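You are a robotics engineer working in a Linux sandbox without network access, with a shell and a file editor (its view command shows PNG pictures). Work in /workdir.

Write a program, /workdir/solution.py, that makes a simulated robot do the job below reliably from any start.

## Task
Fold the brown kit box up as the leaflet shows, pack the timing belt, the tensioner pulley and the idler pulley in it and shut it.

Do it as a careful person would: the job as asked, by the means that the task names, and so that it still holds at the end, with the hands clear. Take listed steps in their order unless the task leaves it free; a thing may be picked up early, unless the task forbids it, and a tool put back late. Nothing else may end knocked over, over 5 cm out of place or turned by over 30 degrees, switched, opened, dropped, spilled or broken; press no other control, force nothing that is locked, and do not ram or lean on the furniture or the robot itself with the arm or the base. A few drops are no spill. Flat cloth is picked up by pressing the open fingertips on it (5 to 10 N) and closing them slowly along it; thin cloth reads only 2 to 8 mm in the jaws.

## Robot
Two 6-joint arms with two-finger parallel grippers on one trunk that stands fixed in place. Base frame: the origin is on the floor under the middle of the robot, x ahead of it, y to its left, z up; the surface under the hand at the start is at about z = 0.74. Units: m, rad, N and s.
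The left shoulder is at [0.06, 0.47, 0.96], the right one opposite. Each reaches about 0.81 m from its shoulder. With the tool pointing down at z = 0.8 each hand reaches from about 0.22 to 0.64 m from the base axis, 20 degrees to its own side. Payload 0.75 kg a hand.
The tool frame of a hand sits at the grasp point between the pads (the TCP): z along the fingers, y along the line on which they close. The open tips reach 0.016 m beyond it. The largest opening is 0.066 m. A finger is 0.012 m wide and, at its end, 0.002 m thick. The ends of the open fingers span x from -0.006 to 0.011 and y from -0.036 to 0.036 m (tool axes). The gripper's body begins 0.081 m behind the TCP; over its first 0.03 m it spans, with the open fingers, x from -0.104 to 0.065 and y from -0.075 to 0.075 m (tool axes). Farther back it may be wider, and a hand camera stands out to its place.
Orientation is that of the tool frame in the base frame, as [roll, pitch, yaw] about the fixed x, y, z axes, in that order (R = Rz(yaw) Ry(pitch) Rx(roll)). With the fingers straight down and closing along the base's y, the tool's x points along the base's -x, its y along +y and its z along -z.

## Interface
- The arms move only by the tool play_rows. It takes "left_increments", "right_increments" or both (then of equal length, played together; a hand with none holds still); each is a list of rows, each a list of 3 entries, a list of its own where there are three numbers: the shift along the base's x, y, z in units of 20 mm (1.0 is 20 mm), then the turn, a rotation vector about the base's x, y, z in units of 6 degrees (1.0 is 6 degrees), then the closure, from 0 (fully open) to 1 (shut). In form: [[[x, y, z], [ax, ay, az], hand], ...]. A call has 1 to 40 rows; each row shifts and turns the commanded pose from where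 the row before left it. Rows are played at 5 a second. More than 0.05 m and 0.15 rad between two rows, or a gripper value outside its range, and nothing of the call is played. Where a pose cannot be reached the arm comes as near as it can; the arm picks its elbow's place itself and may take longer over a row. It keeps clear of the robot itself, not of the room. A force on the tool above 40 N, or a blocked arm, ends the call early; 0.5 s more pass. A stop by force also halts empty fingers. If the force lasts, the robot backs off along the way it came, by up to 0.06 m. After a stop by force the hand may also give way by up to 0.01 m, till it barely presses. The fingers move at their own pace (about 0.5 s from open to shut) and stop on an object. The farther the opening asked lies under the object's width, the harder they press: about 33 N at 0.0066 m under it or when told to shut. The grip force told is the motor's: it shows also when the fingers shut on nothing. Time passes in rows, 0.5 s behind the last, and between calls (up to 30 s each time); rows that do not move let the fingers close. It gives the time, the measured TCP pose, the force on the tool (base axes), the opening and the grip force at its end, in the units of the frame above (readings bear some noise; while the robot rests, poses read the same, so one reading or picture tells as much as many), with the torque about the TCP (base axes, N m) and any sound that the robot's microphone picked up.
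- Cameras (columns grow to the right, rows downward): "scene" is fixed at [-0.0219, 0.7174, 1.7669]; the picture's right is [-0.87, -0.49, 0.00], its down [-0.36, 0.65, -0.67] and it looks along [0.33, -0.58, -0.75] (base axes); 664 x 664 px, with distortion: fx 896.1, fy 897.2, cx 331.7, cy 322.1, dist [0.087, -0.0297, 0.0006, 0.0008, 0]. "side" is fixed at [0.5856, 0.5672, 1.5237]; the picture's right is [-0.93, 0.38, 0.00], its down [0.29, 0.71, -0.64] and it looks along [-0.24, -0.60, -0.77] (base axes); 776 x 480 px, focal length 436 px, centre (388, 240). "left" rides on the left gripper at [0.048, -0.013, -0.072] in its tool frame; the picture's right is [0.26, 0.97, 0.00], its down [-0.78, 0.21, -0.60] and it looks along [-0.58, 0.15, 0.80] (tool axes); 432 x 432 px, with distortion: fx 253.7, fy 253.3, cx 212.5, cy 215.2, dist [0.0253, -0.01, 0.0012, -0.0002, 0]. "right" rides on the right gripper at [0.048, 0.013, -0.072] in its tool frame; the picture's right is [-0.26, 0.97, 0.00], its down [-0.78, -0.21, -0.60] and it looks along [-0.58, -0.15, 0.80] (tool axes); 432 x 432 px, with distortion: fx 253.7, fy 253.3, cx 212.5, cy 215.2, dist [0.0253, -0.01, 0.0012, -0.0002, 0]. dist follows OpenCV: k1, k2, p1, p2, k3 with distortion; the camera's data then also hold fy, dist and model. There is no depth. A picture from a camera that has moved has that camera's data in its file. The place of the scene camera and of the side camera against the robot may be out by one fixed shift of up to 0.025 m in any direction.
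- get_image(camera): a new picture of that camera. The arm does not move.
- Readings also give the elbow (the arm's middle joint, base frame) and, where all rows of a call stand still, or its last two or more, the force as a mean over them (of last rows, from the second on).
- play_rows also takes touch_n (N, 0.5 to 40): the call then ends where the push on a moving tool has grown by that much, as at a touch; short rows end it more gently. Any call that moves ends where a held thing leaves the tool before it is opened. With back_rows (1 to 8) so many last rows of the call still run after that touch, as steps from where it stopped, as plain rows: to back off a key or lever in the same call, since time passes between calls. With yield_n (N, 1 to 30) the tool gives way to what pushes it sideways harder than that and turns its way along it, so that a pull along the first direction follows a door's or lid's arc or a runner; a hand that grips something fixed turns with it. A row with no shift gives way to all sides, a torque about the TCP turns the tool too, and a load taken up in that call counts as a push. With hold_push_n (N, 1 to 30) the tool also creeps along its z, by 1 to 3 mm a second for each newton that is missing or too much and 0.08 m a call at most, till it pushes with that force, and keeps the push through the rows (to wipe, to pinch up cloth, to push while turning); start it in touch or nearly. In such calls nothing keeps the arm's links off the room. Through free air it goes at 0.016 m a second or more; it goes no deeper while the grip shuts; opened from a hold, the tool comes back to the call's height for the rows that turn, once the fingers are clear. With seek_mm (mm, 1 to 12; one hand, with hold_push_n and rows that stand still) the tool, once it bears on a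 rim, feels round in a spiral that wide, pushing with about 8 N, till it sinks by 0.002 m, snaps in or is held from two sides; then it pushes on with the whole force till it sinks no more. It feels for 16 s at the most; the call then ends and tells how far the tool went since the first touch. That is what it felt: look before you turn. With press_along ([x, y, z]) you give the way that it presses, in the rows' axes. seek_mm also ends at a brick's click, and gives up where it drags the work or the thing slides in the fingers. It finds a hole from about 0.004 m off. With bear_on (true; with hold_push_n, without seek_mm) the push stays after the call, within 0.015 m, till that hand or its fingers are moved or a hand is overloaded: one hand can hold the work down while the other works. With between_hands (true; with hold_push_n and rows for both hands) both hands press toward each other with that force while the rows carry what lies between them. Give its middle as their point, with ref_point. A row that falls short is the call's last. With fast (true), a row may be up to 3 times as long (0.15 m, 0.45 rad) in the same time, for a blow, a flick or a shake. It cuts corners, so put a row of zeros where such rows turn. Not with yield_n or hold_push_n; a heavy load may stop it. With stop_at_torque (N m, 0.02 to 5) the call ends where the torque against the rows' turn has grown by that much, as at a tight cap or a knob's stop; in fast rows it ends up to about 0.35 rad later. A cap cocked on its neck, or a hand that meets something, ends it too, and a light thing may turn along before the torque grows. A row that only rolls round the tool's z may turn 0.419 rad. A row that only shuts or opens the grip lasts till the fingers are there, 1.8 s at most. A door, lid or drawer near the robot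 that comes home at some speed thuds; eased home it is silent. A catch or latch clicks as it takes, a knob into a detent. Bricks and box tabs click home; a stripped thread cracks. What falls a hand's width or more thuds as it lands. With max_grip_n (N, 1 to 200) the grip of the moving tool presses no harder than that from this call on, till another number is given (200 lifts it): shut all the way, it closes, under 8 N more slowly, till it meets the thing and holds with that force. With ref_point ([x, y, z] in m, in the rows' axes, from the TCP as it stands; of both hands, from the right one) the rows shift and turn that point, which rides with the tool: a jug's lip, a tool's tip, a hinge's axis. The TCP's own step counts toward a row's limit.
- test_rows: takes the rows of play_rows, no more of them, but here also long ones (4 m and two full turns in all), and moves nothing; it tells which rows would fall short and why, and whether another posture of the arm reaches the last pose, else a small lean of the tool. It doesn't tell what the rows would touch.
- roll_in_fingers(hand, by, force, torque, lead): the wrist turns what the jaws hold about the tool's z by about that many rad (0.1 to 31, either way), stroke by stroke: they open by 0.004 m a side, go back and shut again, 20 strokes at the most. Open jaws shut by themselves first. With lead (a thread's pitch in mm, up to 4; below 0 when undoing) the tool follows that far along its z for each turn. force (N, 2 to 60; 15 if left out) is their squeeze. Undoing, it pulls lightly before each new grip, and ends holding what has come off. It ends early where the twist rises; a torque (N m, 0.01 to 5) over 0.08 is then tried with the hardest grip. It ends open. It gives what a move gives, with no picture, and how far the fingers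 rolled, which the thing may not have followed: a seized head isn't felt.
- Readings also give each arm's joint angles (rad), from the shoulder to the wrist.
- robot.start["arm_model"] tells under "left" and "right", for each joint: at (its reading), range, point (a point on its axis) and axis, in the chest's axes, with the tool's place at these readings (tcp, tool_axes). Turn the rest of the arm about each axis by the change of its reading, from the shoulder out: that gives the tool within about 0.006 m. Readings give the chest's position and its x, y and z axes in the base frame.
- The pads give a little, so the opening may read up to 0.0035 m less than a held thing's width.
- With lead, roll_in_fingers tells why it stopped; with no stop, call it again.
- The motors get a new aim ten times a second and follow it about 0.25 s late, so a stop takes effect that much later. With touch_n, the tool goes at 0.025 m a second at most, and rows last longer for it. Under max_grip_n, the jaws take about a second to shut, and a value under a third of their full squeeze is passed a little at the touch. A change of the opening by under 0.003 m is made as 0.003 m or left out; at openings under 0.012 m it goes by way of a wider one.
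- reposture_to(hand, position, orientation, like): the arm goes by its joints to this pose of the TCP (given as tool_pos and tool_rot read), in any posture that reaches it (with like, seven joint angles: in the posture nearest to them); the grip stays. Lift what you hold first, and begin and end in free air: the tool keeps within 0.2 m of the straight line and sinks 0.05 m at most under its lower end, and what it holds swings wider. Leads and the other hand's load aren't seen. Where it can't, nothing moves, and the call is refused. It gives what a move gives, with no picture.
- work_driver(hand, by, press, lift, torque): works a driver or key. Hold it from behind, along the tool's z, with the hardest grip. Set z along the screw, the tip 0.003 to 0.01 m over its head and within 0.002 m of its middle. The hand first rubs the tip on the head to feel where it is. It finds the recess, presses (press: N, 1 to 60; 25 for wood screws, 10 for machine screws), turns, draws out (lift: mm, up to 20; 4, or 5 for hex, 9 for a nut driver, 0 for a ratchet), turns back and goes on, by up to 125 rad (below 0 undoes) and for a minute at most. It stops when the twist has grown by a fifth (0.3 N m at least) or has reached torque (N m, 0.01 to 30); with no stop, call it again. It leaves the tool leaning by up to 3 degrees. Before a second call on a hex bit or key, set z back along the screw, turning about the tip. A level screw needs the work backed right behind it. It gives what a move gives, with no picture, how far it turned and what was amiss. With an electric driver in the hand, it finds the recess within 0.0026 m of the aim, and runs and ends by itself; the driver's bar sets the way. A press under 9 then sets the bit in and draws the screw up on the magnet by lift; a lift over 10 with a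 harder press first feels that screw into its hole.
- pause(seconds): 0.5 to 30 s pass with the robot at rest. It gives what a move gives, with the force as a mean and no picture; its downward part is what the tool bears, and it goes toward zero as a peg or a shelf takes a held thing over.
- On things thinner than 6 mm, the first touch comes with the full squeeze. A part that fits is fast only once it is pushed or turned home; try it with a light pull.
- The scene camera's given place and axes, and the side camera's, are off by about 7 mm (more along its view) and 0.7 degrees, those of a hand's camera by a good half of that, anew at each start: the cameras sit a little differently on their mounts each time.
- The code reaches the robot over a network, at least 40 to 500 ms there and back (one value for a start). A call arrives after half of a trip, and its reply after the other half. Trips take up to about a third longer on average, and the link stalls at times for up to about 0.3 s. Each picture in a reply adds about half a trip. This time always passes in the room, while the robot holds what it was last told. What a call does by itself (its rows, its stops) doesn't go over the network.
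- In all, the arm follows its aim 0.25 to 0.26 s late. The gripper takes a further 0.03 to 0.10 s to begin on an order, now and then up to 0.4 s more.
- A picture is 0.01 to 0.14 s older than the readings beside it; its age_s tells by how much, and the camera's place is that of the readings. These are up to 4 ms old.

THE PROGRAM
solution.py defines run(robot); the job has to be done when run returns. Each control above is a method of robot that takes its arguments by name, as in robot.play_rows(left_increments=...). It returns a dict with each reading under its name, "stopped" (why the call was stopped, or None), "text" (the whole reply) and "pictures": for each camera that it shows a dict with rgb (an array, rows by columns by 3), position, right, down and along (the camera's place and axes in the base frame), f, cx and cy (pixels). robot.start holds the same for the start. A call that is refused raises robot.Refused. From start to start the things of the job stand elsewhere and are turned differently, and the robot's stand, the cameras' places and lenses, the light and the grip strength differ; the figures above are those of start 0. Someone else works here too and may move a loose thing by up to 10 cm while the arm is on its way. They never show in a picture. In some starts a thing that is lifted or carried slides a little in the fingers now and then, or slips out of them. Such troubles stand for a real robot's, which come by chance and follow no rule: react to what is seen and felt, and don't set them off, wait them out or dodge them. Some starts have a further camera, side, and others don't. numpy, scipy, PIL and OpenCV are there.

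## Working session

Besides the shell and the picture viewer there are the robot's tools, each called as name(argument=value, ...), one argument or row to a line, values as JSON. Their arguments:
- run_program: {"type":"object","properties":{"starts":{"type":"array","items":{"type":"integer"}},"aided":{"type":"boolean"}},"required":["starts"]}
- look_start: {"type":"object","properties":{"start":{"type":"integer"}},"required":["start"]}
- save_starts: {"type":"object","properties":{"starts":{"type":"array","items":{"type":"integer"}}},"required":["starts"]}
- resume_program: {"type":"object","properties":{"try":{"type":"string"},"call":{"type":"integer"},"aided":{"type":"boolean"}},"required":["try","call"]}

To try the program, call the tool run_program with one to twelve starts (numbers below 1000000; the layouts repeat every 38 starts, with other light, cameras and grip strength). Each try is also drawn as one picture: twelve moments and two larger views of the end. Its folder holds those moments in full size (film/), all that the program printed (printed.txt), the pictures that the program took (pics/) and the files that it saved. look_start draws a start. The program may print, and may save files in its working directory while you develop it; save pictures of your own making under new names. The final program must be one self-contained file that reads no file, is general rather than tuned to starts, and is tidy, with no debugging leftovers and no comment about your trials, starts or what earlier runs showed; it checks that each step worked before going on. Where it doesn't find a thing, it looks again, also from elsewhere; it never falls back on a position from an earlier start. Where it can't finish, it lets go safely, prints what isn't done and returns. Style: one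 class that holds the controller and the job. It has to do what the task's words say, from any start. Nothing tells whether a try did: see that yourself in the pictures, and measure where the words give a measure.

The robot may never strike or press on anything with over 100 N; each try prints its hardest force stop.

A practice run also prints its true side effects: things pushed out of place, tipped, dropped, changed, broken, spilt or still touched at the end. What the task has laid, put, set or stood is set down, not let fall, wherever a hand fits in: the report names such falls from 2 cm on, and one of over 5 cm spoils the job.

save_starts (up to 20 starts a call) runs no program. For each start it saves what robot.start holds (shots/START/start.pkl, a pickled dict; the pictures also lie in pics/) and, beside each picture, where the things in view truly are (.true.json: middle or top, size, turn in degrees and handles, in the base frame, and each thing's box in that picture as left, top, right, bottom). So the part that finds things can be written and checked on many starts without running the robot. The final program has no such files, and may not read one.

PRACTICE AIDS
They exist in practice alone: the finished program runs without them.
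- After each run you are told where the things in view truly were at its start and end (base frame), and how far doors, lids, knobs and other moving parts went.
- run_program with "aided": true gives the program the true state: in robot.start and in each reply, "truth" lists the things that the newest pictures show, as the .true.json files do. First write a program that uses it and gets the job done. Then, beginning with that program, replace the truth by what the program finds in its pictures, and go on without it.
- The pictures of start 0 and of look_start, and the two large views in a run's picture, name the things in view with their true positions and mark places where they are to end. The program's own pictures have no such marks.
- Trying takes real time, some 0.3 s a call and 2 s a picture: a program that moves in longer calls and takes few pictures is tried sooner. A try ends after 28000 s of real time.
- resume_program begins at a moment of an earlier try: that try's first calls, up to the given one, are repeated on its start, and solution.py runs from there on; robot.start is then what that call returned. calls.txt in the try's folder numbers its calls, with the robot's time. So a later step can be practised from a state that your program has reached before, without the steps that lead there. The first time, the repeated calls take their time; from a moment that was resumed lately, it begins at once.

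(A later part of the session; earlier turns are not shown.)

resume_program(
  try="030_start1",
  call=115,
  aided=true,
)

```text
start 1: the program ran to its end; ended at 349 s after 13 calls; force stops 0; side effects: kit box is still touched; picture: runs/031_start1/film.png
truly, at the start (base frame, m): brown kit box middle [0.435, -0.091, 0.741], turned -3.0 degrees; timing belt middle [0.381, 0.353, 0.751], turned -1.0 degrees; brown kit box inside top [0.435, -0.089, 0.743], turned -3.0 degrees; tensioner pulley middle [0.606, -0.284, 0.751], turned -124.0 degrees; idler pulley middle [0.423, -0.333, 0.751], turned -152.0 degrees; brown kit box left front ear middle [0.308, -0.201, 0.741], turned to -0.0 degrees (shut 90.0, open 0.0); brown kit box wall top middle [0.427, -0.234, 0.741], turned to -0.0 degrees (shut 90.0, open 0.0); brown kit box front wall middle [0.428, -0.207, 0.741], turned to -0.0 degrees (shut 90.0, open 0.0); brown kit box inner wall middle [0.425, -0.261, 0.741], turned to 0.0 degrees (shut 90.0, open 0.0); brown kit box left side middle [0.315, -0.084, 0.741], turned to 0.0 degrees (shut 90.0, open 0.0); brown kit box left back ear middle [0.322, 0.031, 0.741], turned to 0.0 degrees (shut 90.0, open 0.0); brown kit box right front ear middle [0.549, -0.216, 0.741], turned to -0.0 degrees (shut 90.0, open 0.0); brown kit box left lid wing middle [0.339, 0.145, 0.741], turned to 0.0 degrees (shut 90.0, open 0.0); brown kit box right side middle [0.556, -0.098, 0.741], turned to 0.0 degrees (shut 90.0, open 0.0); brown kit box back wall middle [0.442, 0.024, 0.741], turned to -0.0 degrees (shut 90.0, open 0.0); brown kit box lid middle [0.449, 0.135, 0.741], turned to 0.0 degrees (shut 90.0, open 0.0)
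truly, at the end (base frame, m): brown kit box middle [0.432, -0.093, 0.741], turned -6.0 degrees; timing belt middle [0.381, 0.353, 0.751], turned -1.0 degrees; brown kit box inside top [0.433, -0.091, 0.743], turned -6.0 degrees; tensioner pulley middle [0.606, -0.284, 0.751], turned -124.0 degrees; idler pulley middle [0.423, -0.333, 0.751], turned -152.0 degrees; brown kit box back wall middle [0.445, 0.022, 0.742], turned to 0.1 degrees (shut 90.0, open 0.0); brown kit box right back ear middle [0.52, -0.012, 0.772], turned to 86.1 degrees (shut 90.0, open 0.0); brown kit box wall top middle [0.417, -0.235, 0.742], turned to -0.2 degrees (shut 90.0, open 0.0); brown kit box inner wall middle [0.414, -0.262, 0.742], turned to -0.0 degrees (shut 90.0, open 0.0); brown kit box left back ear middle [0.37, 0.008, 0.768], turned to 79.5 degrees (shut 90.0, open 0.0); brown kit box front wall middle [0.42, -0.208, 0.742], turned to 0.5 degrees (shut 90.0, open 0.0); brown kit box left front ear middle [0.353, -0.176, 0.769], turned to 83.8 degrees (shut 90.0, open 0.0); brown kit box right side middle [0.535, -0.104, 0.765], turned to 73.3 degrees (shut 90.0, open 0.0); brown kit box right front ear middle [0.498, -0.195, 0.773], turned to 78.0 degrees (shut 90.0, open 0.0); brown kit box left side middle [0.334, -0.082, 0.766], turned to 83.6 degrees (shut 90.0, open 0.0); brown kit box lid middle [0.457, 0.132, 0.742], turned to -0.1 degrees (shut 90.0, open 0.0)
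truly, parts that move: brown kit box left front ear turns from 90 (shut) to 0 (open) degrees: -0 at the start, -20.2 to 142.8 on the way, 83.8 at the end; brown kit box wall top turns from 90 (shut) to 0 (open) degrees: -0 at the start, -0.2 to -0 on the way, -0.2 at the end; brown kit box front wall turns from 90 (shut) to 0 (open) degrees: -0 at the start, -0 to 0.5 on the way, 0.5 at the end; brown kit box inner wall turns from 90 (shut) to 0 (open) degrees: 0 at the start, 0 to 0.1 on the way, -0 at the end; brown kit box left side turns from 90 (shut) to 0 (open) degrees: 0 at the start, 0 to 140.4 on the way, 83.6 at the end; brown kit box left back ear turns from 90 (shut) to 0 (open) degrees: 0 at the start, -12.3 to 135.8 on the way, 79.5 at the end; brown kit box right front ear turns from 90 (shut) to 0 (open) degrees: -0 at the start, -20.7 to 134.1 on the way, 78 at the end; brown kit box left lid wing turns from 90 (shut) to 0 (open) degrees: 0 at the start, 0 to 0 on the way, 0 at the end
   touch [-0.7  0.4 -0.3] 0.07279768924872698
lift: tip [  -0.2 -175.2   69. ] e[ 0.5 -0.3 -1.2] F [ 3.2  3.  -2.5] box [1. 0. 1.] 1 t0 | 0.2 -0.2 0.1 83.6 73.3 83.8 78.0
   touch [ 0.5  0.3 -0.2] -0.3420472830214516
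lift: tip [   0.  -173.7   68. ] e[-0.4  1.3 -2.3] F [ 3.6  3.6 -3. ] box [ 1. -1.  1.] 1 t0 | 0.5 -0.2 -0.0 83.6 73.3 83.8 78.0
TROUBLE front wall 0.5
```

```bash
cd /workdir; grep -l "193.4" exp/e*.py; cat exp/e14.py; for r in 022 023; do echo == $r; cut -c1-170 runs/${r}_start1/printed.txt | head -40; done
```

```text
exp/e11.py
def hold(s,H,lean=35,F=20):
    RL=tool_axes(*away('left',s.world((*H,0)),lean))
    s.closure['left']=1
    s.move('left',*s.swing('left',*s.at((*H,60),RL)),s.at((*H,14),RL))
    s.learn('left'); s.move('left',s.at((*H,6),RL))
    s.move('left',s.at((*H,6),RL,0,(0,0,-8)),s.at((*H,6),RL,0,(0,0,-F))); s.rep('F','left')
def experiment(s):
    s.restore()
    hold(s,(0,0),40,26); s.look('scene')
    for m,name,PF in ((-1,'left side',13),(1,'right side',16)):
        d=np.array([-m,0,0.]); f=-m; N=(name,); L=48.2
        a,b=np.radians(5),np.radians(30)
        n=d*np.cos(a)+UP*np.sin(a); z=(d*np.sin(a)-UP*np.cos(a))*np.cos(b)+np.array([0,np.sin(b),0])
        RR=tool_axes(s.heading(z),s.heading(n*m))
        global TIP
        old=TIP; TIP=np.array([0.008 if RR[2,0]<0 else -0.0025,0,0.016])
        E=np.array([m*144.7,-55,0.])
        print('clear',clearance(s.pose('left'),s.at(E+48*d+48*UP,RR,f),0),s.inverse('right',*s.at(E,RR,f)),RR[:,0])
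        s.move('right',*s.swing('right',*s.at(E-8*d+UP*70,RR,f)),s.at(E-8*d+UP*10,RR,f)); s.learn('right')
        s.move('right',s.at(E-4*d+UP*3,RR,f)); s.learn('right',0.5)
        s.move('right',s.at(E-4*d,RR,f,-3*UP)); s.rep('down','right',f,N)
        E[2]=s.local(s.tip('right',f))[2]
        def arc(a):
            a=np.radians(a); r=-d*np.cos(a)+UP*np.sin(a); return E+L*d+L*r,r
        s.move('right',s.at(E,RR,f,3*d-2*UP),s.at(E,RR,f,8*d-2*UP),s.at(E,RR,f,PF*d-2*UP)); s.rep('push','right',f,N)
        for lo,hi in ((0,5),(5,10),(10,15),(15,22),(22,30),(30,40),(40,50),(50,60)):
            s.move('right',*[s.at(arc(h)[0],RR,f,-PF*arc(h)[1]) for h in np.linspace(lo,hi,4)]); s.rep(('  up',hi),'right',f,N)
        s.look('right')
        p,r=arc(60)
        s.move('right',s.at(p,RR,f,-3*r),s.at(p+8*r,RR,f)); s.rep('  off','right',f,N)
        s.move('right',s.at(E+UP*90,RR,f))
        TIP=old
    s.mark('side')
== 022
Traceback (most recent call last):
  File "solution.py", line 469, in run
    try: experiment(s)
         ~~~~~~~~~~^^^
  File "solution.py", line 493, in experiment
    hold(s,(0,0),40,26); s.look('scene')
    ~~~~^^^^^^^^^^^^^^^
  File "solution.py", line 490, in hold
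    s.move('left',s.at((*H,6),RL,0,(0,0,-8)),s.at((*H,6),RL,0,(0,0,-F))); s.rep('F','left')
    ~~~~~~^^^^^^^^^^^^^^^^^^^^^^^^^^^^^^^^^^^^^^^^^^^^^^^^^^^^^^^^^^^^^^
  File "solution.py", line 202, in move
    return self.play({hand: self.commands_for(hand, self.between(hand, poses, step))}, **options)
           ~~~~~~~~~^^^^^^^^^^^^^^^^^^^^^^^^^^^^^^^^^^^^^^^^^^^^^^^^^^^^^^^^^^^^^^^^^^^^^^^^^^^^^
  File "solution.py", line 182, in play
    reply = self.note(self.robot.play_rows(**rows, **options))
                      ~~~~~~~~~~~~~~~~~~~~^^^^^^^^^^^^^^^^^^^
Refused: row 2 steps farther than a row can; nothing moved
== 023
F: tip [ 0.  -1.3  7. ] F [-5.9  8.2 27.8] box [5. 1. 1.] 1 t0 | 
clear 32.85320544666244 [ 0.8  0.5  2.2  1.5  0.3 -2.2] [-0.  -0.9 -0.5]
down: tip [-147.9  -56.9   -0.6] F [-2.4 -2.2  4.8] box [5. 1. 1.] 1 t0 | 0.0
push: tip [-141.   -54.8   -0.3] F [-13.3  -5.9   8.4] box [5. 1. 1.] 1 t0 | -0.0
('  up', 5): tip [-140.2  -54.1    3.5] F [-5.   2.1 -5.7] box [6. 1. 1.] 1 t0 | 4.7
('  up', 10): tip [-138.7  -53.8    6.6] F [-5.1 -0.7 -3.2] box [7. 1. 1.] 1 t0 | 7.1
('  up', 15): tip [-122.   -56.4   15.1] F [-0.3  1.  -2.1] box [7. 1. 1.] 1 t0 | 0.3
('  up', 22): tip [-121.5  -56.6   18.4] F [ 0.1  0.8 -3.2] box [7. 1. 1.] 1 t0 | 0.3
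('  up', 30): tip [-121.6  -58.3   21.7] F [-0.4  1.7 -2.5] box [7. 1. 1.] 1 t0 | 0.3
('  up', 40): tip [-121.4  -60.2   25.1] F [-0.6  0.9 -3. ] box [7. 1. 1.] 1 t0 | 0.3
('  up', 50): tip [-120.3  -61.8   28.7] F [-1.5  1.  -2.5] box [7. 1. 1.] 1 t0 | 0.3
('  up', 60): tip [-117.4  -63.7   30.8] F [-0.7  0.3 -1.1] box [7. 1. 1.] 1 t0 | 0.3
  off: tip [-123.4  -53.7   49. ] F [ 3.9  1.6 -2.3] box [7. 1. 1.] 1 t0 | 0.3
clear 50.351558438337165 [ 0.4  0.9  1.2  0.6  0.9 -1.4] [-0.1 -0.9 -0.5]
down: tip [148.7 -53.7  -0.2] F [2.1 1.6 7. ] box [7. 1. 1.] 1 t0 | -0.0
push: tip [145.6 -57.   -0.1] F [17.8  2.5  0.8] box [ 5. -0.  1.] -0 t0 | 0.0
('  up', 5): tip [135.2 -68.4  -0.2] F [20.2  0.3 -2.4] box [-2. -5.  1.] -3 t0 | 0.2
('  up', 10): tip [132.5 -70.2   0.1] F [20.2  1.3 -1.4] box [-4. -5.  1.] -4 t0 | 0.2
('  up', 15): tip [130.5 -71.7  -0.1] F [18.7 -0.4 -3. ] box [-5. -6.  1.] -5 t0 | 0.2
('  up', 22): tip [127.9 -75.1   0.8] F [20.8  0.6 -2.4] box [-7. -7.  1.] -6 t0 | 0.2
('  up', 30): tip [108.6 -65.9   2.8] F [ 8.7 -1.3  3.8] box [-7. -7.  1.] -6 t0 | -0.0
('  up', 40): tip [107.9 -61.    2.6] F [7.1 0.  0.7] box [-7. -7.  1.] -6 t0 | -0.0
('  up', 50): tip [100.5 -59.8   2.9] F [ 7.1  1.9 -2.9] box [-7. -7.  1.] -6 t0 | -0.0
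('  up', 60): tip [ 94.  -59.7   5.8] F [ 7.4  2.9 -3.4] box [-7. -7.  1.] -6 t0 | -0.0
  off: tip [123.3 -55.5  45.8] F [ 0.5  0.8 -3. ] box [-7. -7.  1.] -6 t0 | -0.0
```

```bash
cd /workdir && sed -n '/def experiment/,$p' exp/e11.py; for r in 016 017 018 019 020; do echo == $r; grep -E "up|push|down" runs/${r}_start1/printed.txt | cut -c1-150| head -14; done
```

```text
def experiment(s):
    s.restore()
    H=(-10,0)
    RL=tool_axes(*away('left',s.world((*H,0)),35))
    s.closure['left']=1
    def ori(d,a):
        a=np.radians(a); return tool_axes(s.heading(d*np.sin(a)-UP*np.cos(a)),s.heading(d if d[1]>0.5 else -d))
    s.move('left',*s.swing('left',*s.at((*H,60),RL)),s.at((*H,14),RL))
    s.learn('left'); s.move('left',s.at((*H,6),RL))
    s.move('left',s.at((*H,6),RL,0,(0,0,-8)),s.at((*H,6),RL,0,(0,0,-20))); s.rep('F','left')
    s.look('scene')
    for E,d,L,f,lean,PF,N,tops in (((-117,-148.9,0),(0,1,0),60,-1,5,9,('left side','left front ear'),(4,10,18,30)),((0,-193.4,0),(0,1,0),100,-1,15,9,('front wall','wall top','inner wall'),(5,12,25,45))):
        E=np.array(E,float); d=np.array(d,float); RR=ori(d,lean)
        s.move('right',*s.swing('right',*s.at(E-8*d+UP*60,RR,f)),s.at(E-8*d+UP*10,RR,f)); s.learn('right')
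        s.move('right',s.at(E-4*d+UP*3,RR,f)); s.learn('right',0.5)
        s.move('right',s.at(E-4*d,RR,f,-3*UP)); s.rep('down','right',f,N)
        E[2]=s.local(s.tip('right',f))[2]
        def arc(h):
            a=np.arcsin(h/L); r=-d*np.cos(a)+UP*np.sin(a); return E+L*d+L*r,r
        h0=0
        for top in tops:
            p,r=arc(h0)
            dn=2*UP*(h0==0)
            s.move('right',s.at(p+3*r,RR,f),s.at(p,RR,f,-3*r-dn),s.at(p,RR,f,-PF*r-dn)); s.rep('push','right',f,N)
            for lo,hi in ((h0,(h0+top)/2),((h0+top)/2,top)):
                s.move('right',*[s.at(arc(h)[0],RR,f,-PF*arc(h)[1]) for h in np.linspace(lo,hi,4)]); s.rep(('  up',hi),'right',f,N)
            p,r=arc(top)
            s.move('right',s.at(p,RR,f,-3*r),s.at(p+8*r,RR,f)); s.rep('  off','right',f,N)
            h0=max(0,L*np.sin(np.radians(s.truth[N[1] if L<70 else N[0]]['now']))-0.5)
            s.move('right',s.at(E-8*d+UP*(3+h0),RR,f))
        s.move('right',s.at(E-8*d+UP*60,RR,f))
== 016
== 017
== 018
   >> right hand out of reach, approached as far as the arm can: row 21 (row 21: the arm would meet the other arm; short by 0.007 m and 0.017 rad) | t
   >> right hand out of reach, approached as far as the arm can: row 1 (row 1: the arm would meet the other arm; short by 0.023 m and 0.052 rad) | the
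   >> right hand out of reach, approached as far as the arm can: row 1 (row 1: the arm would meet the other arm; short by 0.02 m and 0.035 rad) | the 
down: tip [-111.3  -52.1   84.7] F [ -8.  -28.5  16.1] box [ 6. -0.  1.] 1 t0 | 0 0 -0 -0
   >> right hand out of reach, approached as far as the arm can: row 1 (row 1: the arm would meet the other arm; short by 0.024 m and 0.07 rad) | the 
push: tip [-109.9  -50.8   85.8] F [ 0.4 -0.1  0.2] box [7. 1. 2.] 1 t0 | 0 0 -0 -0
   >> the left forearm leant on something, up to 16 N | hardest press of base, trunk or arm so far: 34 N | stops so far: 1, the hardest at 51 N
('  up', 1.5): tip [-119.9  -20.7  102.3] F [ 1.7 -8.2  2.8] box [7. 1. 1.] 1 t0 | 0 0 -0 -0
   >> the left forearm leant on something, up to 6 N | hardest press of base, trunk or arm so far: 34 N | stops so far: 1, the hardest at 51 N
('  up', 3): tip [-121.2  -19.   102.9] F [ 0.5 -4.9  0.2] box [7. 1. 1.] 1 t0 | 0 0 -0 -0
   >> the left forearm leant on something, up to 7 N | hardest press of base, trunk or arm so far: 34 N | stops so far: 1, the hardest at 51 N
   >> the left forearm leant on something, up to 4 N | hardest press of base, trunk or arm so far: 34 N | stops so far: 1, the hardest at 51 N
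   >> the left forearm leant on something, up to 7 N | hardest press of base, trunk or arm so far: 34 N | stops so far: 1, the hardest at 51 N
   >> the left forearm leant on something, up to 7 N | hardest press of base, trunk or arm so far: 34 N | stops so far: 1, the hardest at 51 N
== 019
== 020
down: tip [-117.8 -153.7   -0.8] F [-3.2 -2.2  3.7] box [5. 1. 1.] 1 t0 | 0.0 0.0
push: tip [-115.5 -148.7   -0.9] F [ -5.3 -11.9   7.6] box [5. 1. 1.] -0 t0 | -0.0 -0.0
('  up', 2.0): tip [-116.  -147.5   -0.7] F [-2.2 -9.2 -5.3] box [5. 1. 1.] -0 t0 | 0.1 0.2
('  up', 4): tip [-115.7 -147.2    1.1] F [-2.9 -7.6 -4.4] box [5. 2. 1.] -0 t0 | 0.1 1.8
push: tip [-115.3 -147.2   -0.2] F [ -6.2 -12.4   6.3] box [5. 2. 1.] -0 t0 | 0.0 -0.0
('  up', np.float64(5.168865410174358)): tip [-115.5 -146.8    2.6] F [-2.6 -7.8 -3.4] box [6. 2. 1.] -0 t0 | 0.0 2.7
('  up', 10): tip [-115.5 -146.4    7.1] F [-2.2 -7.7 -3.2] box [6. 2. 1.] -0 t0 | 0.0 6.7
push: tip [-113.7 -146.7   -0.1] F [ -6.2 -10.    2.8] box [6. 2. 1.] -0 t0 | 0.0 -0.0
('  up', 9.0): tip [-113.8 -146.     6.3] F [-2.3 -7.3 -4.5] box [6. 2. 1.] -0 t0 | 0.0 6.2
('  up', 18): tip [-113.8 -144.5   14.9] F [-1.9 -6.9 -2.2] box [6. 2. 1.] -0 t0 | 0.0 14.5
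push: tip [-114.4 -146.2    0.1] F [-3.9 -9.7  3.9] box [6. 2. 1.] -0 t0 | 0.0 -0.0
('  up', 15.0): tip [-114.5 -144.9   12.9] F [-2.2 -6.8 -2.7] box [6. 2. 1.] -0 t0 | 0.1 12.5
('  up', 30): tip [-114.4 -140.    26.4] F [-2.7 -6.4 -1.7] box [6. 2. 1.] -0 t0 | 0.0 26.0
down: tip [   0.4 -197.4   -0. ] F [-1.9 -2.9  9.4] box [6. 2. 1.] -0 t0 | 0.0 -0.0 -0.0
```

```bash
cd /workdir && grep -E "up|push|down|off" runs/020_start1/printed.txt | cut -c1-150| tail -18
```

```text
  off: tip [-117.  -145.1   33.1] F [ 2.4  3.6 -2.4] box [6. 2. 1.] -0 t0 | 0.0 7.1
down: tip [   0.4 -197.4   -0. ] F [-1.9 -2.9  9.4] box [6. 2. 1.] -0 t0 | 0.0 -0.0 -0.0
push: tip [   0.5 -191.3    0.3] F [-5.6 -8.1  5.1] box [6. 2. 1.] -0 t0 | 0.0 -0.0 -0.0
('  up', 2.5): tip [   0.5 -191.3    1.6] F [-0.9 -5.2 -4.2] box [6. 2. 1.] -0 t0 | 0.7 -0.0 -0.0
('  up', 5): tip [   0.5 -191.2    3.6] F [-1.6 -4.7 -4.7] box [6. 2. 1.] -0 t0 | 1.8 0.3 0.0
  off: tip [  -0.1 -200.     4.7] F [ 4.7  2.3 -3.3] box [6. 2. 1.] -0 t0 | 0.9 0.5 0.2
push: tip [   0.3 -191.3    1.1] F [-6.3 -7.7  1.7] box [6. 2. 1.] -0 t0 | 0.4 0.5 0.2
('  up', np.float64(6.535365865591034)): tip [   0.1 -191.     4.9] F [-1.4 -5.9 -4.6] box [6. 2. 1.] -0 t0 | 2.3 0.6 0.3
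('  up', 12): tip [   0.4 -190.6   10.2] F [-0.6 -4.8 -4.4] box [6. 2. 1.] -0 t0 | 4.0 2.1 1.6
  off: tip [  -0.  -198.6   12.5] F [ 3.9  2.1 -3.2] box [6. 2. 1.] -0 t0 | 0.3 1.2 1.3
push: tip [  -0.  -190.8    0.2] F [-5.6 -8.   3.8] box [6. 2. 1.] -0 t0 | 0.3 1.0 1.1
('  up', np.float64(12.511798191570978)): tip [  -0.1 -190.    10.2] F [-2.1 -4.6 -4.1] box [6. 2. 1.] -0 t0 | 4.9 2.4 1.9
('  up', 25): tip [   0.2 -188.1   22. ] F [-0.6 -5.5 -4.3] box [6. 2. 1.] -0 t0 | 9.0 5.3 4.5
  off: tip [  -0.8 -195.9   25.6] F [ 3.9  2.  -2.5] box [6. 2. 1.] -0 t0 | 0.0 0.4 0.6
push: tip [  -0.5 -191.1    0.2] F [-6.2 -8.   5.4] box [6. 2. 1.] -0 t0 | -0.0 0.3 0.5
('  up', 22.5): tip [  -0.4 -189.1   19.5] F [-1.4 -5.5 -4.4] box [6. 2. 1.] -0 t0 | 7.5 4.4 3.7
('  up', 45): tip [  -0.7 -182.1   39.9] F [ 0.5 -3.5 -4.3] box [6. 2. 1.] -0 t0 | 15.3 9.2 8.0
  off: tip [  -0.8 -186.5   49.1] F [ 5.   2.4 -2.1] box [6. 2. 1.] -0 t0 | 0.6 0.0 0.3
```

```bash
cd /workdir; ls; ls src exp tools; cat mk.py; cat src/00_head.py src/10_arm.py
```

```text
exp
mk.py
mk.sh
pics
runs
shots
solution.py
src
start0
tools
v
exp:
e1.py
e10.py
e11.py
e12.py
e13.py
e14.py
e15.py
e16.py
e17.py
e18.py
e19.py
e2.py
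e20.py
e3.py
e4.py
e5.py
e6.py
e7.py
e8.py
e9.py
kin.py
lib.py

src:
00_head.py
10_arm.py
20_cam.py
30_touch.py
40_fold.py
90_dev.py

tools:
armfit.py
common.py
dry.py
flatfit.py
fric.py
mont.py
summ.py
t1.py
t2.py
t3.py
t4.py
t5.py
t6.py
t7.py
t8.py
#!/usr/bin/env python3
"""mk.py exp.py [run tag]: builds solution.py; with run+tag embeds that state and prints the call to resume at"""
import sys,glob,pickle,zlib,base64
src=''.join(open(f).read() for f in sorted(glob.glob('/workdir/src/[0-8]*.py')))
if sys.argv[1]=='final':
    src+=open('/workdir/src/99_run.py').read()
else:
    src+=open('/workdir/src/90_dev.py').read()+open('/workdir/exp/lib.py').read()+open(sys.argv[1]).read()
    if len(sys.argv)>2:
        t,st=pickle.load(open(f'/workdir/runs/{sys.argv[2]}/state_{sys.argv[3]}.pkl','rb'))
        src+='\nSTATE=%r\n'%base64.b64encode(zlib.compress(pickle.dumps(st)))
        L=[l.split() for l in open(f'/workdir/runs/{sys.argv[2]}/calls.txt')]
        print('resume',sys.argv[2],[l for l in L if l[3]=='pause' and abs(float(l[1])-t)<0.15])
open('/workdir/solution.py','w').write(src); compile(src,'solution.py','exec')
"""Folds the kit box up, packs the belt and the two pulleys in it and shuts it."""
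from typing import NamedTuple

import cv2
import numpy as np
from scipy.optimize import least_squares
from scipy.spatial.transform import Rotation

HANDS = ("left", "right")
BENCH = 0.74
UP = np.array([0.0, 0.0, 1.0])
MM = 0.001

# The arms: shoulder, links, and how far each joint trails its command.
SHOULDER = {"left": np.array([0.06, 0.47, 0.96]), "right": np.array([0.06, -0.47, 0.96])}
UPPER_ARM, CRANK, FOREARM, HAND = 0.3059, 0.1974, 0.300, 0.1997
JOINT_LAG = np.array([5.4, 2.7, 2.6, 1.3, 1.3, 3.8]) * 1e-3
JOINT_STIFFNESS = np.array([250.0, 265.0, 227.0, 40.0, 40.0, 20.0])
OPENING = 0.066
TIP = np.array([0.0025, 0.0, 0.016])

# The blank, in mm.  Box frame: u across, v from the front wall to the lid, w up.
CARD = 3.0
OUTLINE = [(0, -193.4), (90.8, -193.4), (93.8, -146.3), (93.8, -139.6), (99, -139.6), (99, -148.9),
           (132.6, -148.9), (143, -128), (143, -88.2), (144.7, -88.2), (144.7, 88.2), (143, 88.2),
           (143, 124.6), (132.8, 144.9), (94, 144.9), (105, 151), (118, 165), (132, 189), (132, 291.2),
           (92, 306.8), (92, 312.6), (87.5, 312.6), (75.8, 352.8), (0, 352.8)]
RIM = [((0, -193.4), (32, -193.4)), ((91, -191), (93.3, -151)), ((102, -148.9), (130, -148.9)),
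       ((134.5, -145), (142, -130)), ((142.9, -125), (142.9, -92)), ((144.7, -85), (144.7, 85)),
       ((142.9, 92), (142.9, 121)), ((142, 126.5), (134.5, 141.5)), ((130, 144.9), (103, 144.9)),
       ((132, 192), (132, 289)), ((130, 292), (96, 305.3)), ((86.5, 316), (76.5, 350.5)),
       ((72, 352.8), (0, 352.8))]


U, V, W = np.eye(3)
NEAR, FAR = -1, 1


def panel_table():
    """For each panel: the one it hangs on, a point of its crease, the way out from there, its corners when flat."""
    def both(*half):
        return [*half, *((-u, v) for u, v in half[::-1])]

    panels = {"base": (None, (0, 0), (0, 0), both((96.5, -91.6), (96.5, 91.6))),
              "front wall": ("base", (0, -91.6), (0, -1), both((98, -139.6), (98, -91.6))),
              "wall top": ("front wall", (0, -139.6), (0, -1), both((93.8, -146.3), (93.8, -139.6))),
              "inner wall": ("wall top", (0, -146.3), (0, -1), both((90.8, -193.4), (93.8, -146.3))),
              "back wall": ("base", (0, 91.6), (0, 1), both((98, 91.6), (98, 139.6))),
              "lid": ("back wall", (0, 139.6), (0, 1), both((92, 139.6), (92, 312.6))),
              "flap": ("lid", (0, 312.6), (0, 1), both((87.5, 312.6), (75.8, 352.8)))}
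    for s in (NEAR, FAR):
        for name, parent, crease, out, corners in (
                ("side", "base", (96.5, 0), (1, 0), [(96.5, -88.2), (144.7, -88.2), (144.7, 88.2), (96.5, 88.2)]),
                ("front ear", ("side", s), (121, -88.2), (0, -1),
                 [(99, -148.9), (132.6, -148.9), (143, -128), (143, -88.2), (99, -88.2)]),
                ("back ear", ("side", s), (121, 88.2), (0, 1),
                 [(99, 88.2), (143, 88.2), (143, 124.6), (132.8, 144.9), (99, 144.9)]),
                ("wing", "lid", (92, 226), (1, 0), [(92, 145), (105, 151), (118, 165), (132, 189), (132, 291.2), (92, 306.8)])):
            panels[name, s] = (parent, (s * crease[0], crease[1]), (s * out[0], out[1]),
                               [(s * u, v) for u, v in corners][::s])
    return {name: (parent, np.array([*crease, CARD / 2]), np.array([*out, 0.0]), np.array(corners))
            for name, (parent, crease, out, corners) in panels.items()}


PANELS = panel_table()


def unit(v):
    v = np.asarray(v, float)
    return v / np.linalg.norm(v)


def turn(rotvec):
    return cv2.Rodrigues(np.asarray(rotvec, float))[0]


def rotvec(R):
    return Rotation.from_matrix(R).as_rotvec()


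def rot_z(a):
    c, s = np.cos(a), np.sin(a)
    return np.array([[c, -s, 0], [s, c, 0], [0, 0, 1.0]])


def rot_y(a):
    c, s = np.cos(a), np.sin(a)
    return np.array([[c, 0, s], [0, 1.0, 0], [-s, 0, c]])


def tool_axes(fingers, closing):
    """The tool's orientation, from the way that its fingers point and the line on which they close."""
    z = unit(fingers)
    y = unit(np.asarray(closing, float) - z * (z @ closing))
    return np.column_stack([np.cross(y, z), y, z])


class Pose(NamedTuple):
    """Where a tool is to be, how hard it is to push there (N) and, if that is to change, its opening."""
    p: np.ndarray
    R: np.ndarray
    push: np.ndarray = np.zeros(3)
    gap: float = None

    def shifted(self, by):
        return Pose(self.p + by, self.R)


class Trouble(Exception):
    """A step didn't work."""


class KitBoxJob:
    def __init__(self, robot):
        self.robot = robot
        self.reading = dict(robot.start)
        self.command, self.goal, self.aim, self.slack, self.trim = {}, {}, {}, {}, {}
        self.gap = {h: OPENING for h in HANDS}
        self.fixed = [c for c in ("scene", "side") if c in robot.start["pictures"]]
        self.errors = {c: np.zeros(15 if c in HANDS else 6) for c in (*HANDS, *self.fixed)}
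        self.box = None
        self.sense, self.front, self.back = 1, "right", "left"
        self.folds = {name: 0.0 for name in PANELS}
        self.sightings = []

    # ---------------------------------------------------------------- kinematics

    @staticmethod
    def forward(hand, q):
        upper = rot_z(q[0]) @ rot_y(q[1] + CRANK)
        fore = rot_z(q[0]) @ rot_y(q[1] + q[2])
        R = fore @ rot_z(q[3]) @ rot_y(q[4]) @ rot_z(q[5])
        return SHOULDER[hand] + upper[:, 2] * UPPER_ARM + fore[:, 2] * FOREARM + R[:, 2] * HAND, R

    @staticmethod
    def inverse(hand, p, R):
        """The joint angles for a pose; the arm points at a wrist place that it cannot reach."""
        w = p - R[:, 2] * HAND - SHOULDER[hand]
        bend = np.arccos(np.clip((w @ w - UPPER_ARM ** 2 - FOREARM ** 2) / (2 * UPPER_ARM * FOREARM), -1, 1))
        waist = np.arctan2(w[1], w[0])
        lean = (np.arctan2(np.hypot(w[0], w[1]), w[2])
                - np.arctan2(FOREARM * np.sin(bend), UPPER_ARM + FOREARM * np.cos(bend)))
        M = (rot_z(waist) @ rot_y(lean + bend)).T @ R
        return np.array([waist, lean - CRANK, bend + CRANK, np.arctan2(M[1, 2], M[0, 2]),
                         np.arccos(np.clip(M[2, 2], -1, 1)), np.arctan2(M[2, 1], -M[2, 0])])

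    def jacobian(self, hand, q):
        p = self.forward(hand, q)[0]
        return np.column_stack([(self.forward(hand, q + d)[0] - p) / 1e-5 for d in np.eye(6) * 1e-5])

    def read_pose(self, hand):
        return (np.array(self.reading[hand + "_tool_pos"]),
                Rotation.from_euler("xyz", self.reading[hand + "_tool_rot"]).as_matrix())

    def joints(self, hand):
        return self.inverse(hand, *self.read_pose(hand))

    def corrected(self, hand, q, errors=None):
        """Where the tool truly is when its joints read q."""
        e = self.errors[hand] if errors is None else errors
        p, R = self.forward(hand, q + e[6:12])
        return p + e[12:15], R

    def pose(self, hand):
        return self.corrected(hand, self.joints(hand))

    def joints_for(self, hand, p, R):
        e = self.errors[hand]
        return self.inverse(hand, p - e[12:15], R) - e[6:12]

    # -------------------------------------------------------------------- motion

    def note(self, reply):
        self.reading.update(reply)
        return reply

    def wake(self):
        """Brings both arms to their resting poses, from where their commands are known exactly."""
        for hand in HANDS:
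            p, R = self.rest_pose(hand)
            self.note(self.robot.reposture_to(hand=hand, position=p.tolist(),
                                              orientation=Rotation.from_matrix(R).as_euler("xyz").tolist()))
            self.take_stock(hand)
            self.command[hand] = (p, R)

    def take_stock(self, hand):
        """Starts anew from where the hand is."""
        self.command[hand], self.goal[hand], self.aim[hand] = self.read_pose(hand), Pose(*self.pose(hand)), self.joints(hand)
        self.slack[hand], self.trim[hand] = np.zeros(6), np.zeros(3)

    @staticmethod
    def rest_pose(hand):
        return SHOULDER[hand] * [0, 1, 0] + [0.33, 0, 0.98], tool_axes(-UP, [0, 1, 0])

    @staticmethod
    def sag(q):
        """How far each joint gives way to the arm's weight."""
        fore = rot_y(q[1] + q[2])
        wrist = fore @ rot_z(q[3])
        lever = np.cross(UP, (wrist @ rot_y(q[4]))[:, 2])
        return 1e-3 * np.array([0, 17.3 * np.sin(q[1] + CRANK) + 9.7 * fore[0, 2] + 2.8 * lever[1], 11.3 * fore[0, 2],
                                6.5 * lever @ fore[:, 2], 3.9 * lever @ wrist[:, 1], 0])

    def commands_for(self, hand, way):
        """What to command along a way of poses, against sag and friction and to push as hard as they say."""
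        commands = []
        for p, R, push, gap in way:
            q = self.joints_for(hand, p + self.trim[hand], R)
            self.slack[hand] = np.clip(self.slack[hand] + (q - self.aim[hand]) / 0.001, -1, 1)
            self.goal[hand], self.aim[hand] = Pose(p, R), q
            self.gap[hand] = self.gap[hand] if gap is None else gap
            lead = self.jacobian(hand, q).T @ push / JOINT_STIFFNESS - self.sag(q)
            commands.append((*self.forward(hand, q + lead + self.slack[hand] * (JOINT_LAG + 0.44 * np.abs(lead))),
                             self.gap[hand]))
        return commands

    def play(self, commands, **options):
        """Plays commands, {hand: [(p, R, gap), ...]}; says whether they ran to their end."""
        rows = {hand: [] for hand in commands}
        for i in range(max(len(c) for c in commands.values())):
            steps = {}
            for hand, poses in commands.items():
                (p0, R0), (p, R, gap) = self.command[hand], poses[min(i, len(poses) - 1)]
                steps[hand], self.command[hand] = (p - p0, rotvec(R @ R0.T), gap), (p, R)
            n = 1 + int(max(max(np.linalg.norm(d) / 0.045, np.linalg.norm(w) / 0.145) for d, w, _ in steps.values()))
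            for hand, (d, w, gap) in steps.items():
                closure = float(np.clip(1 - gap / OPENING, 0, 1))
                rows[hand] += [[(d / n / 0.02).tolist(), (w / n / np.radians(6)).tolist(), closure]] * n
        for first in range(0, len(rows[hand]), 40):
            reply = self.note(self.robot.play_rows(**{h + "_increments": r[first:first + 40] for h, r in rows.items()},
                                                   **options))
            if reply["stopped"] or "out of reach" in reply["text"]:
                for hand in commands:
                    self.take_stock(hand)
                return False
        return True

    def between(self, hand, poses, step):
        """The way from the hand's goal through these poses, cut into rows."""
        p0, R0 = self.goal[hand][:2]
        way = []
        for p, R, *rest in poses:
            w = rotvec(R @ R0.T)
            n = int(max(1, np.ceil(np.linalg.norm(p - p0) / step), np.ceil(np.linalg.norm(w) / 0.12)))
            way += [Pose(p0 + (p - p0) * k / n, turn(w * k / n) @ R0, *rest) for k in range(1, n + 1)]
            p0, R0 = p, R
        return way

    def move(self, hand, *poses, step=0.025, **options):
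        return self.play({hand: self.commands_for(hand, self.between(hand, poses, step))}, **options)

    def move_both(self, step=0.025, **ways):
        return self.play({h: self.commands_for(h, self.between(h, way, step)) for h, way in ways.items()})

    def swing(self, hand, p, R):
        """The way to a pose by the joints, for long turns in free air."""
        start, goal = self.joints_for(hand, *self.goal[hand][:2]), self.joints_for(hand, p, R)
        n = int(np.ceil(np.abs((goal - start) / [0.05, 0.05, 0.06, 0.07, 0.07, 0.09]).max())) + 1
        return [self.corrected(hand, start + (goal - start) * k / n) for k in range(1, n + 1)]

    def learn(self, hand, gain=0.7):
        """In free air: takes the hand's miss into the moves to come, and tells its size."""
        miss = self.goal[hand][0] - self.pose(hand)[0]
        self.trim[hand] = np.clip(self.trim[hand] + gain * miss, -0.005, 0.005)
        return np.linalg.norm(miss)

    def set_grip(self, hand, gap, **options):
        self.gap[hand] = gap
        self.play({hand: [(*self.command[hand], gap)] * 2}, **options)
```

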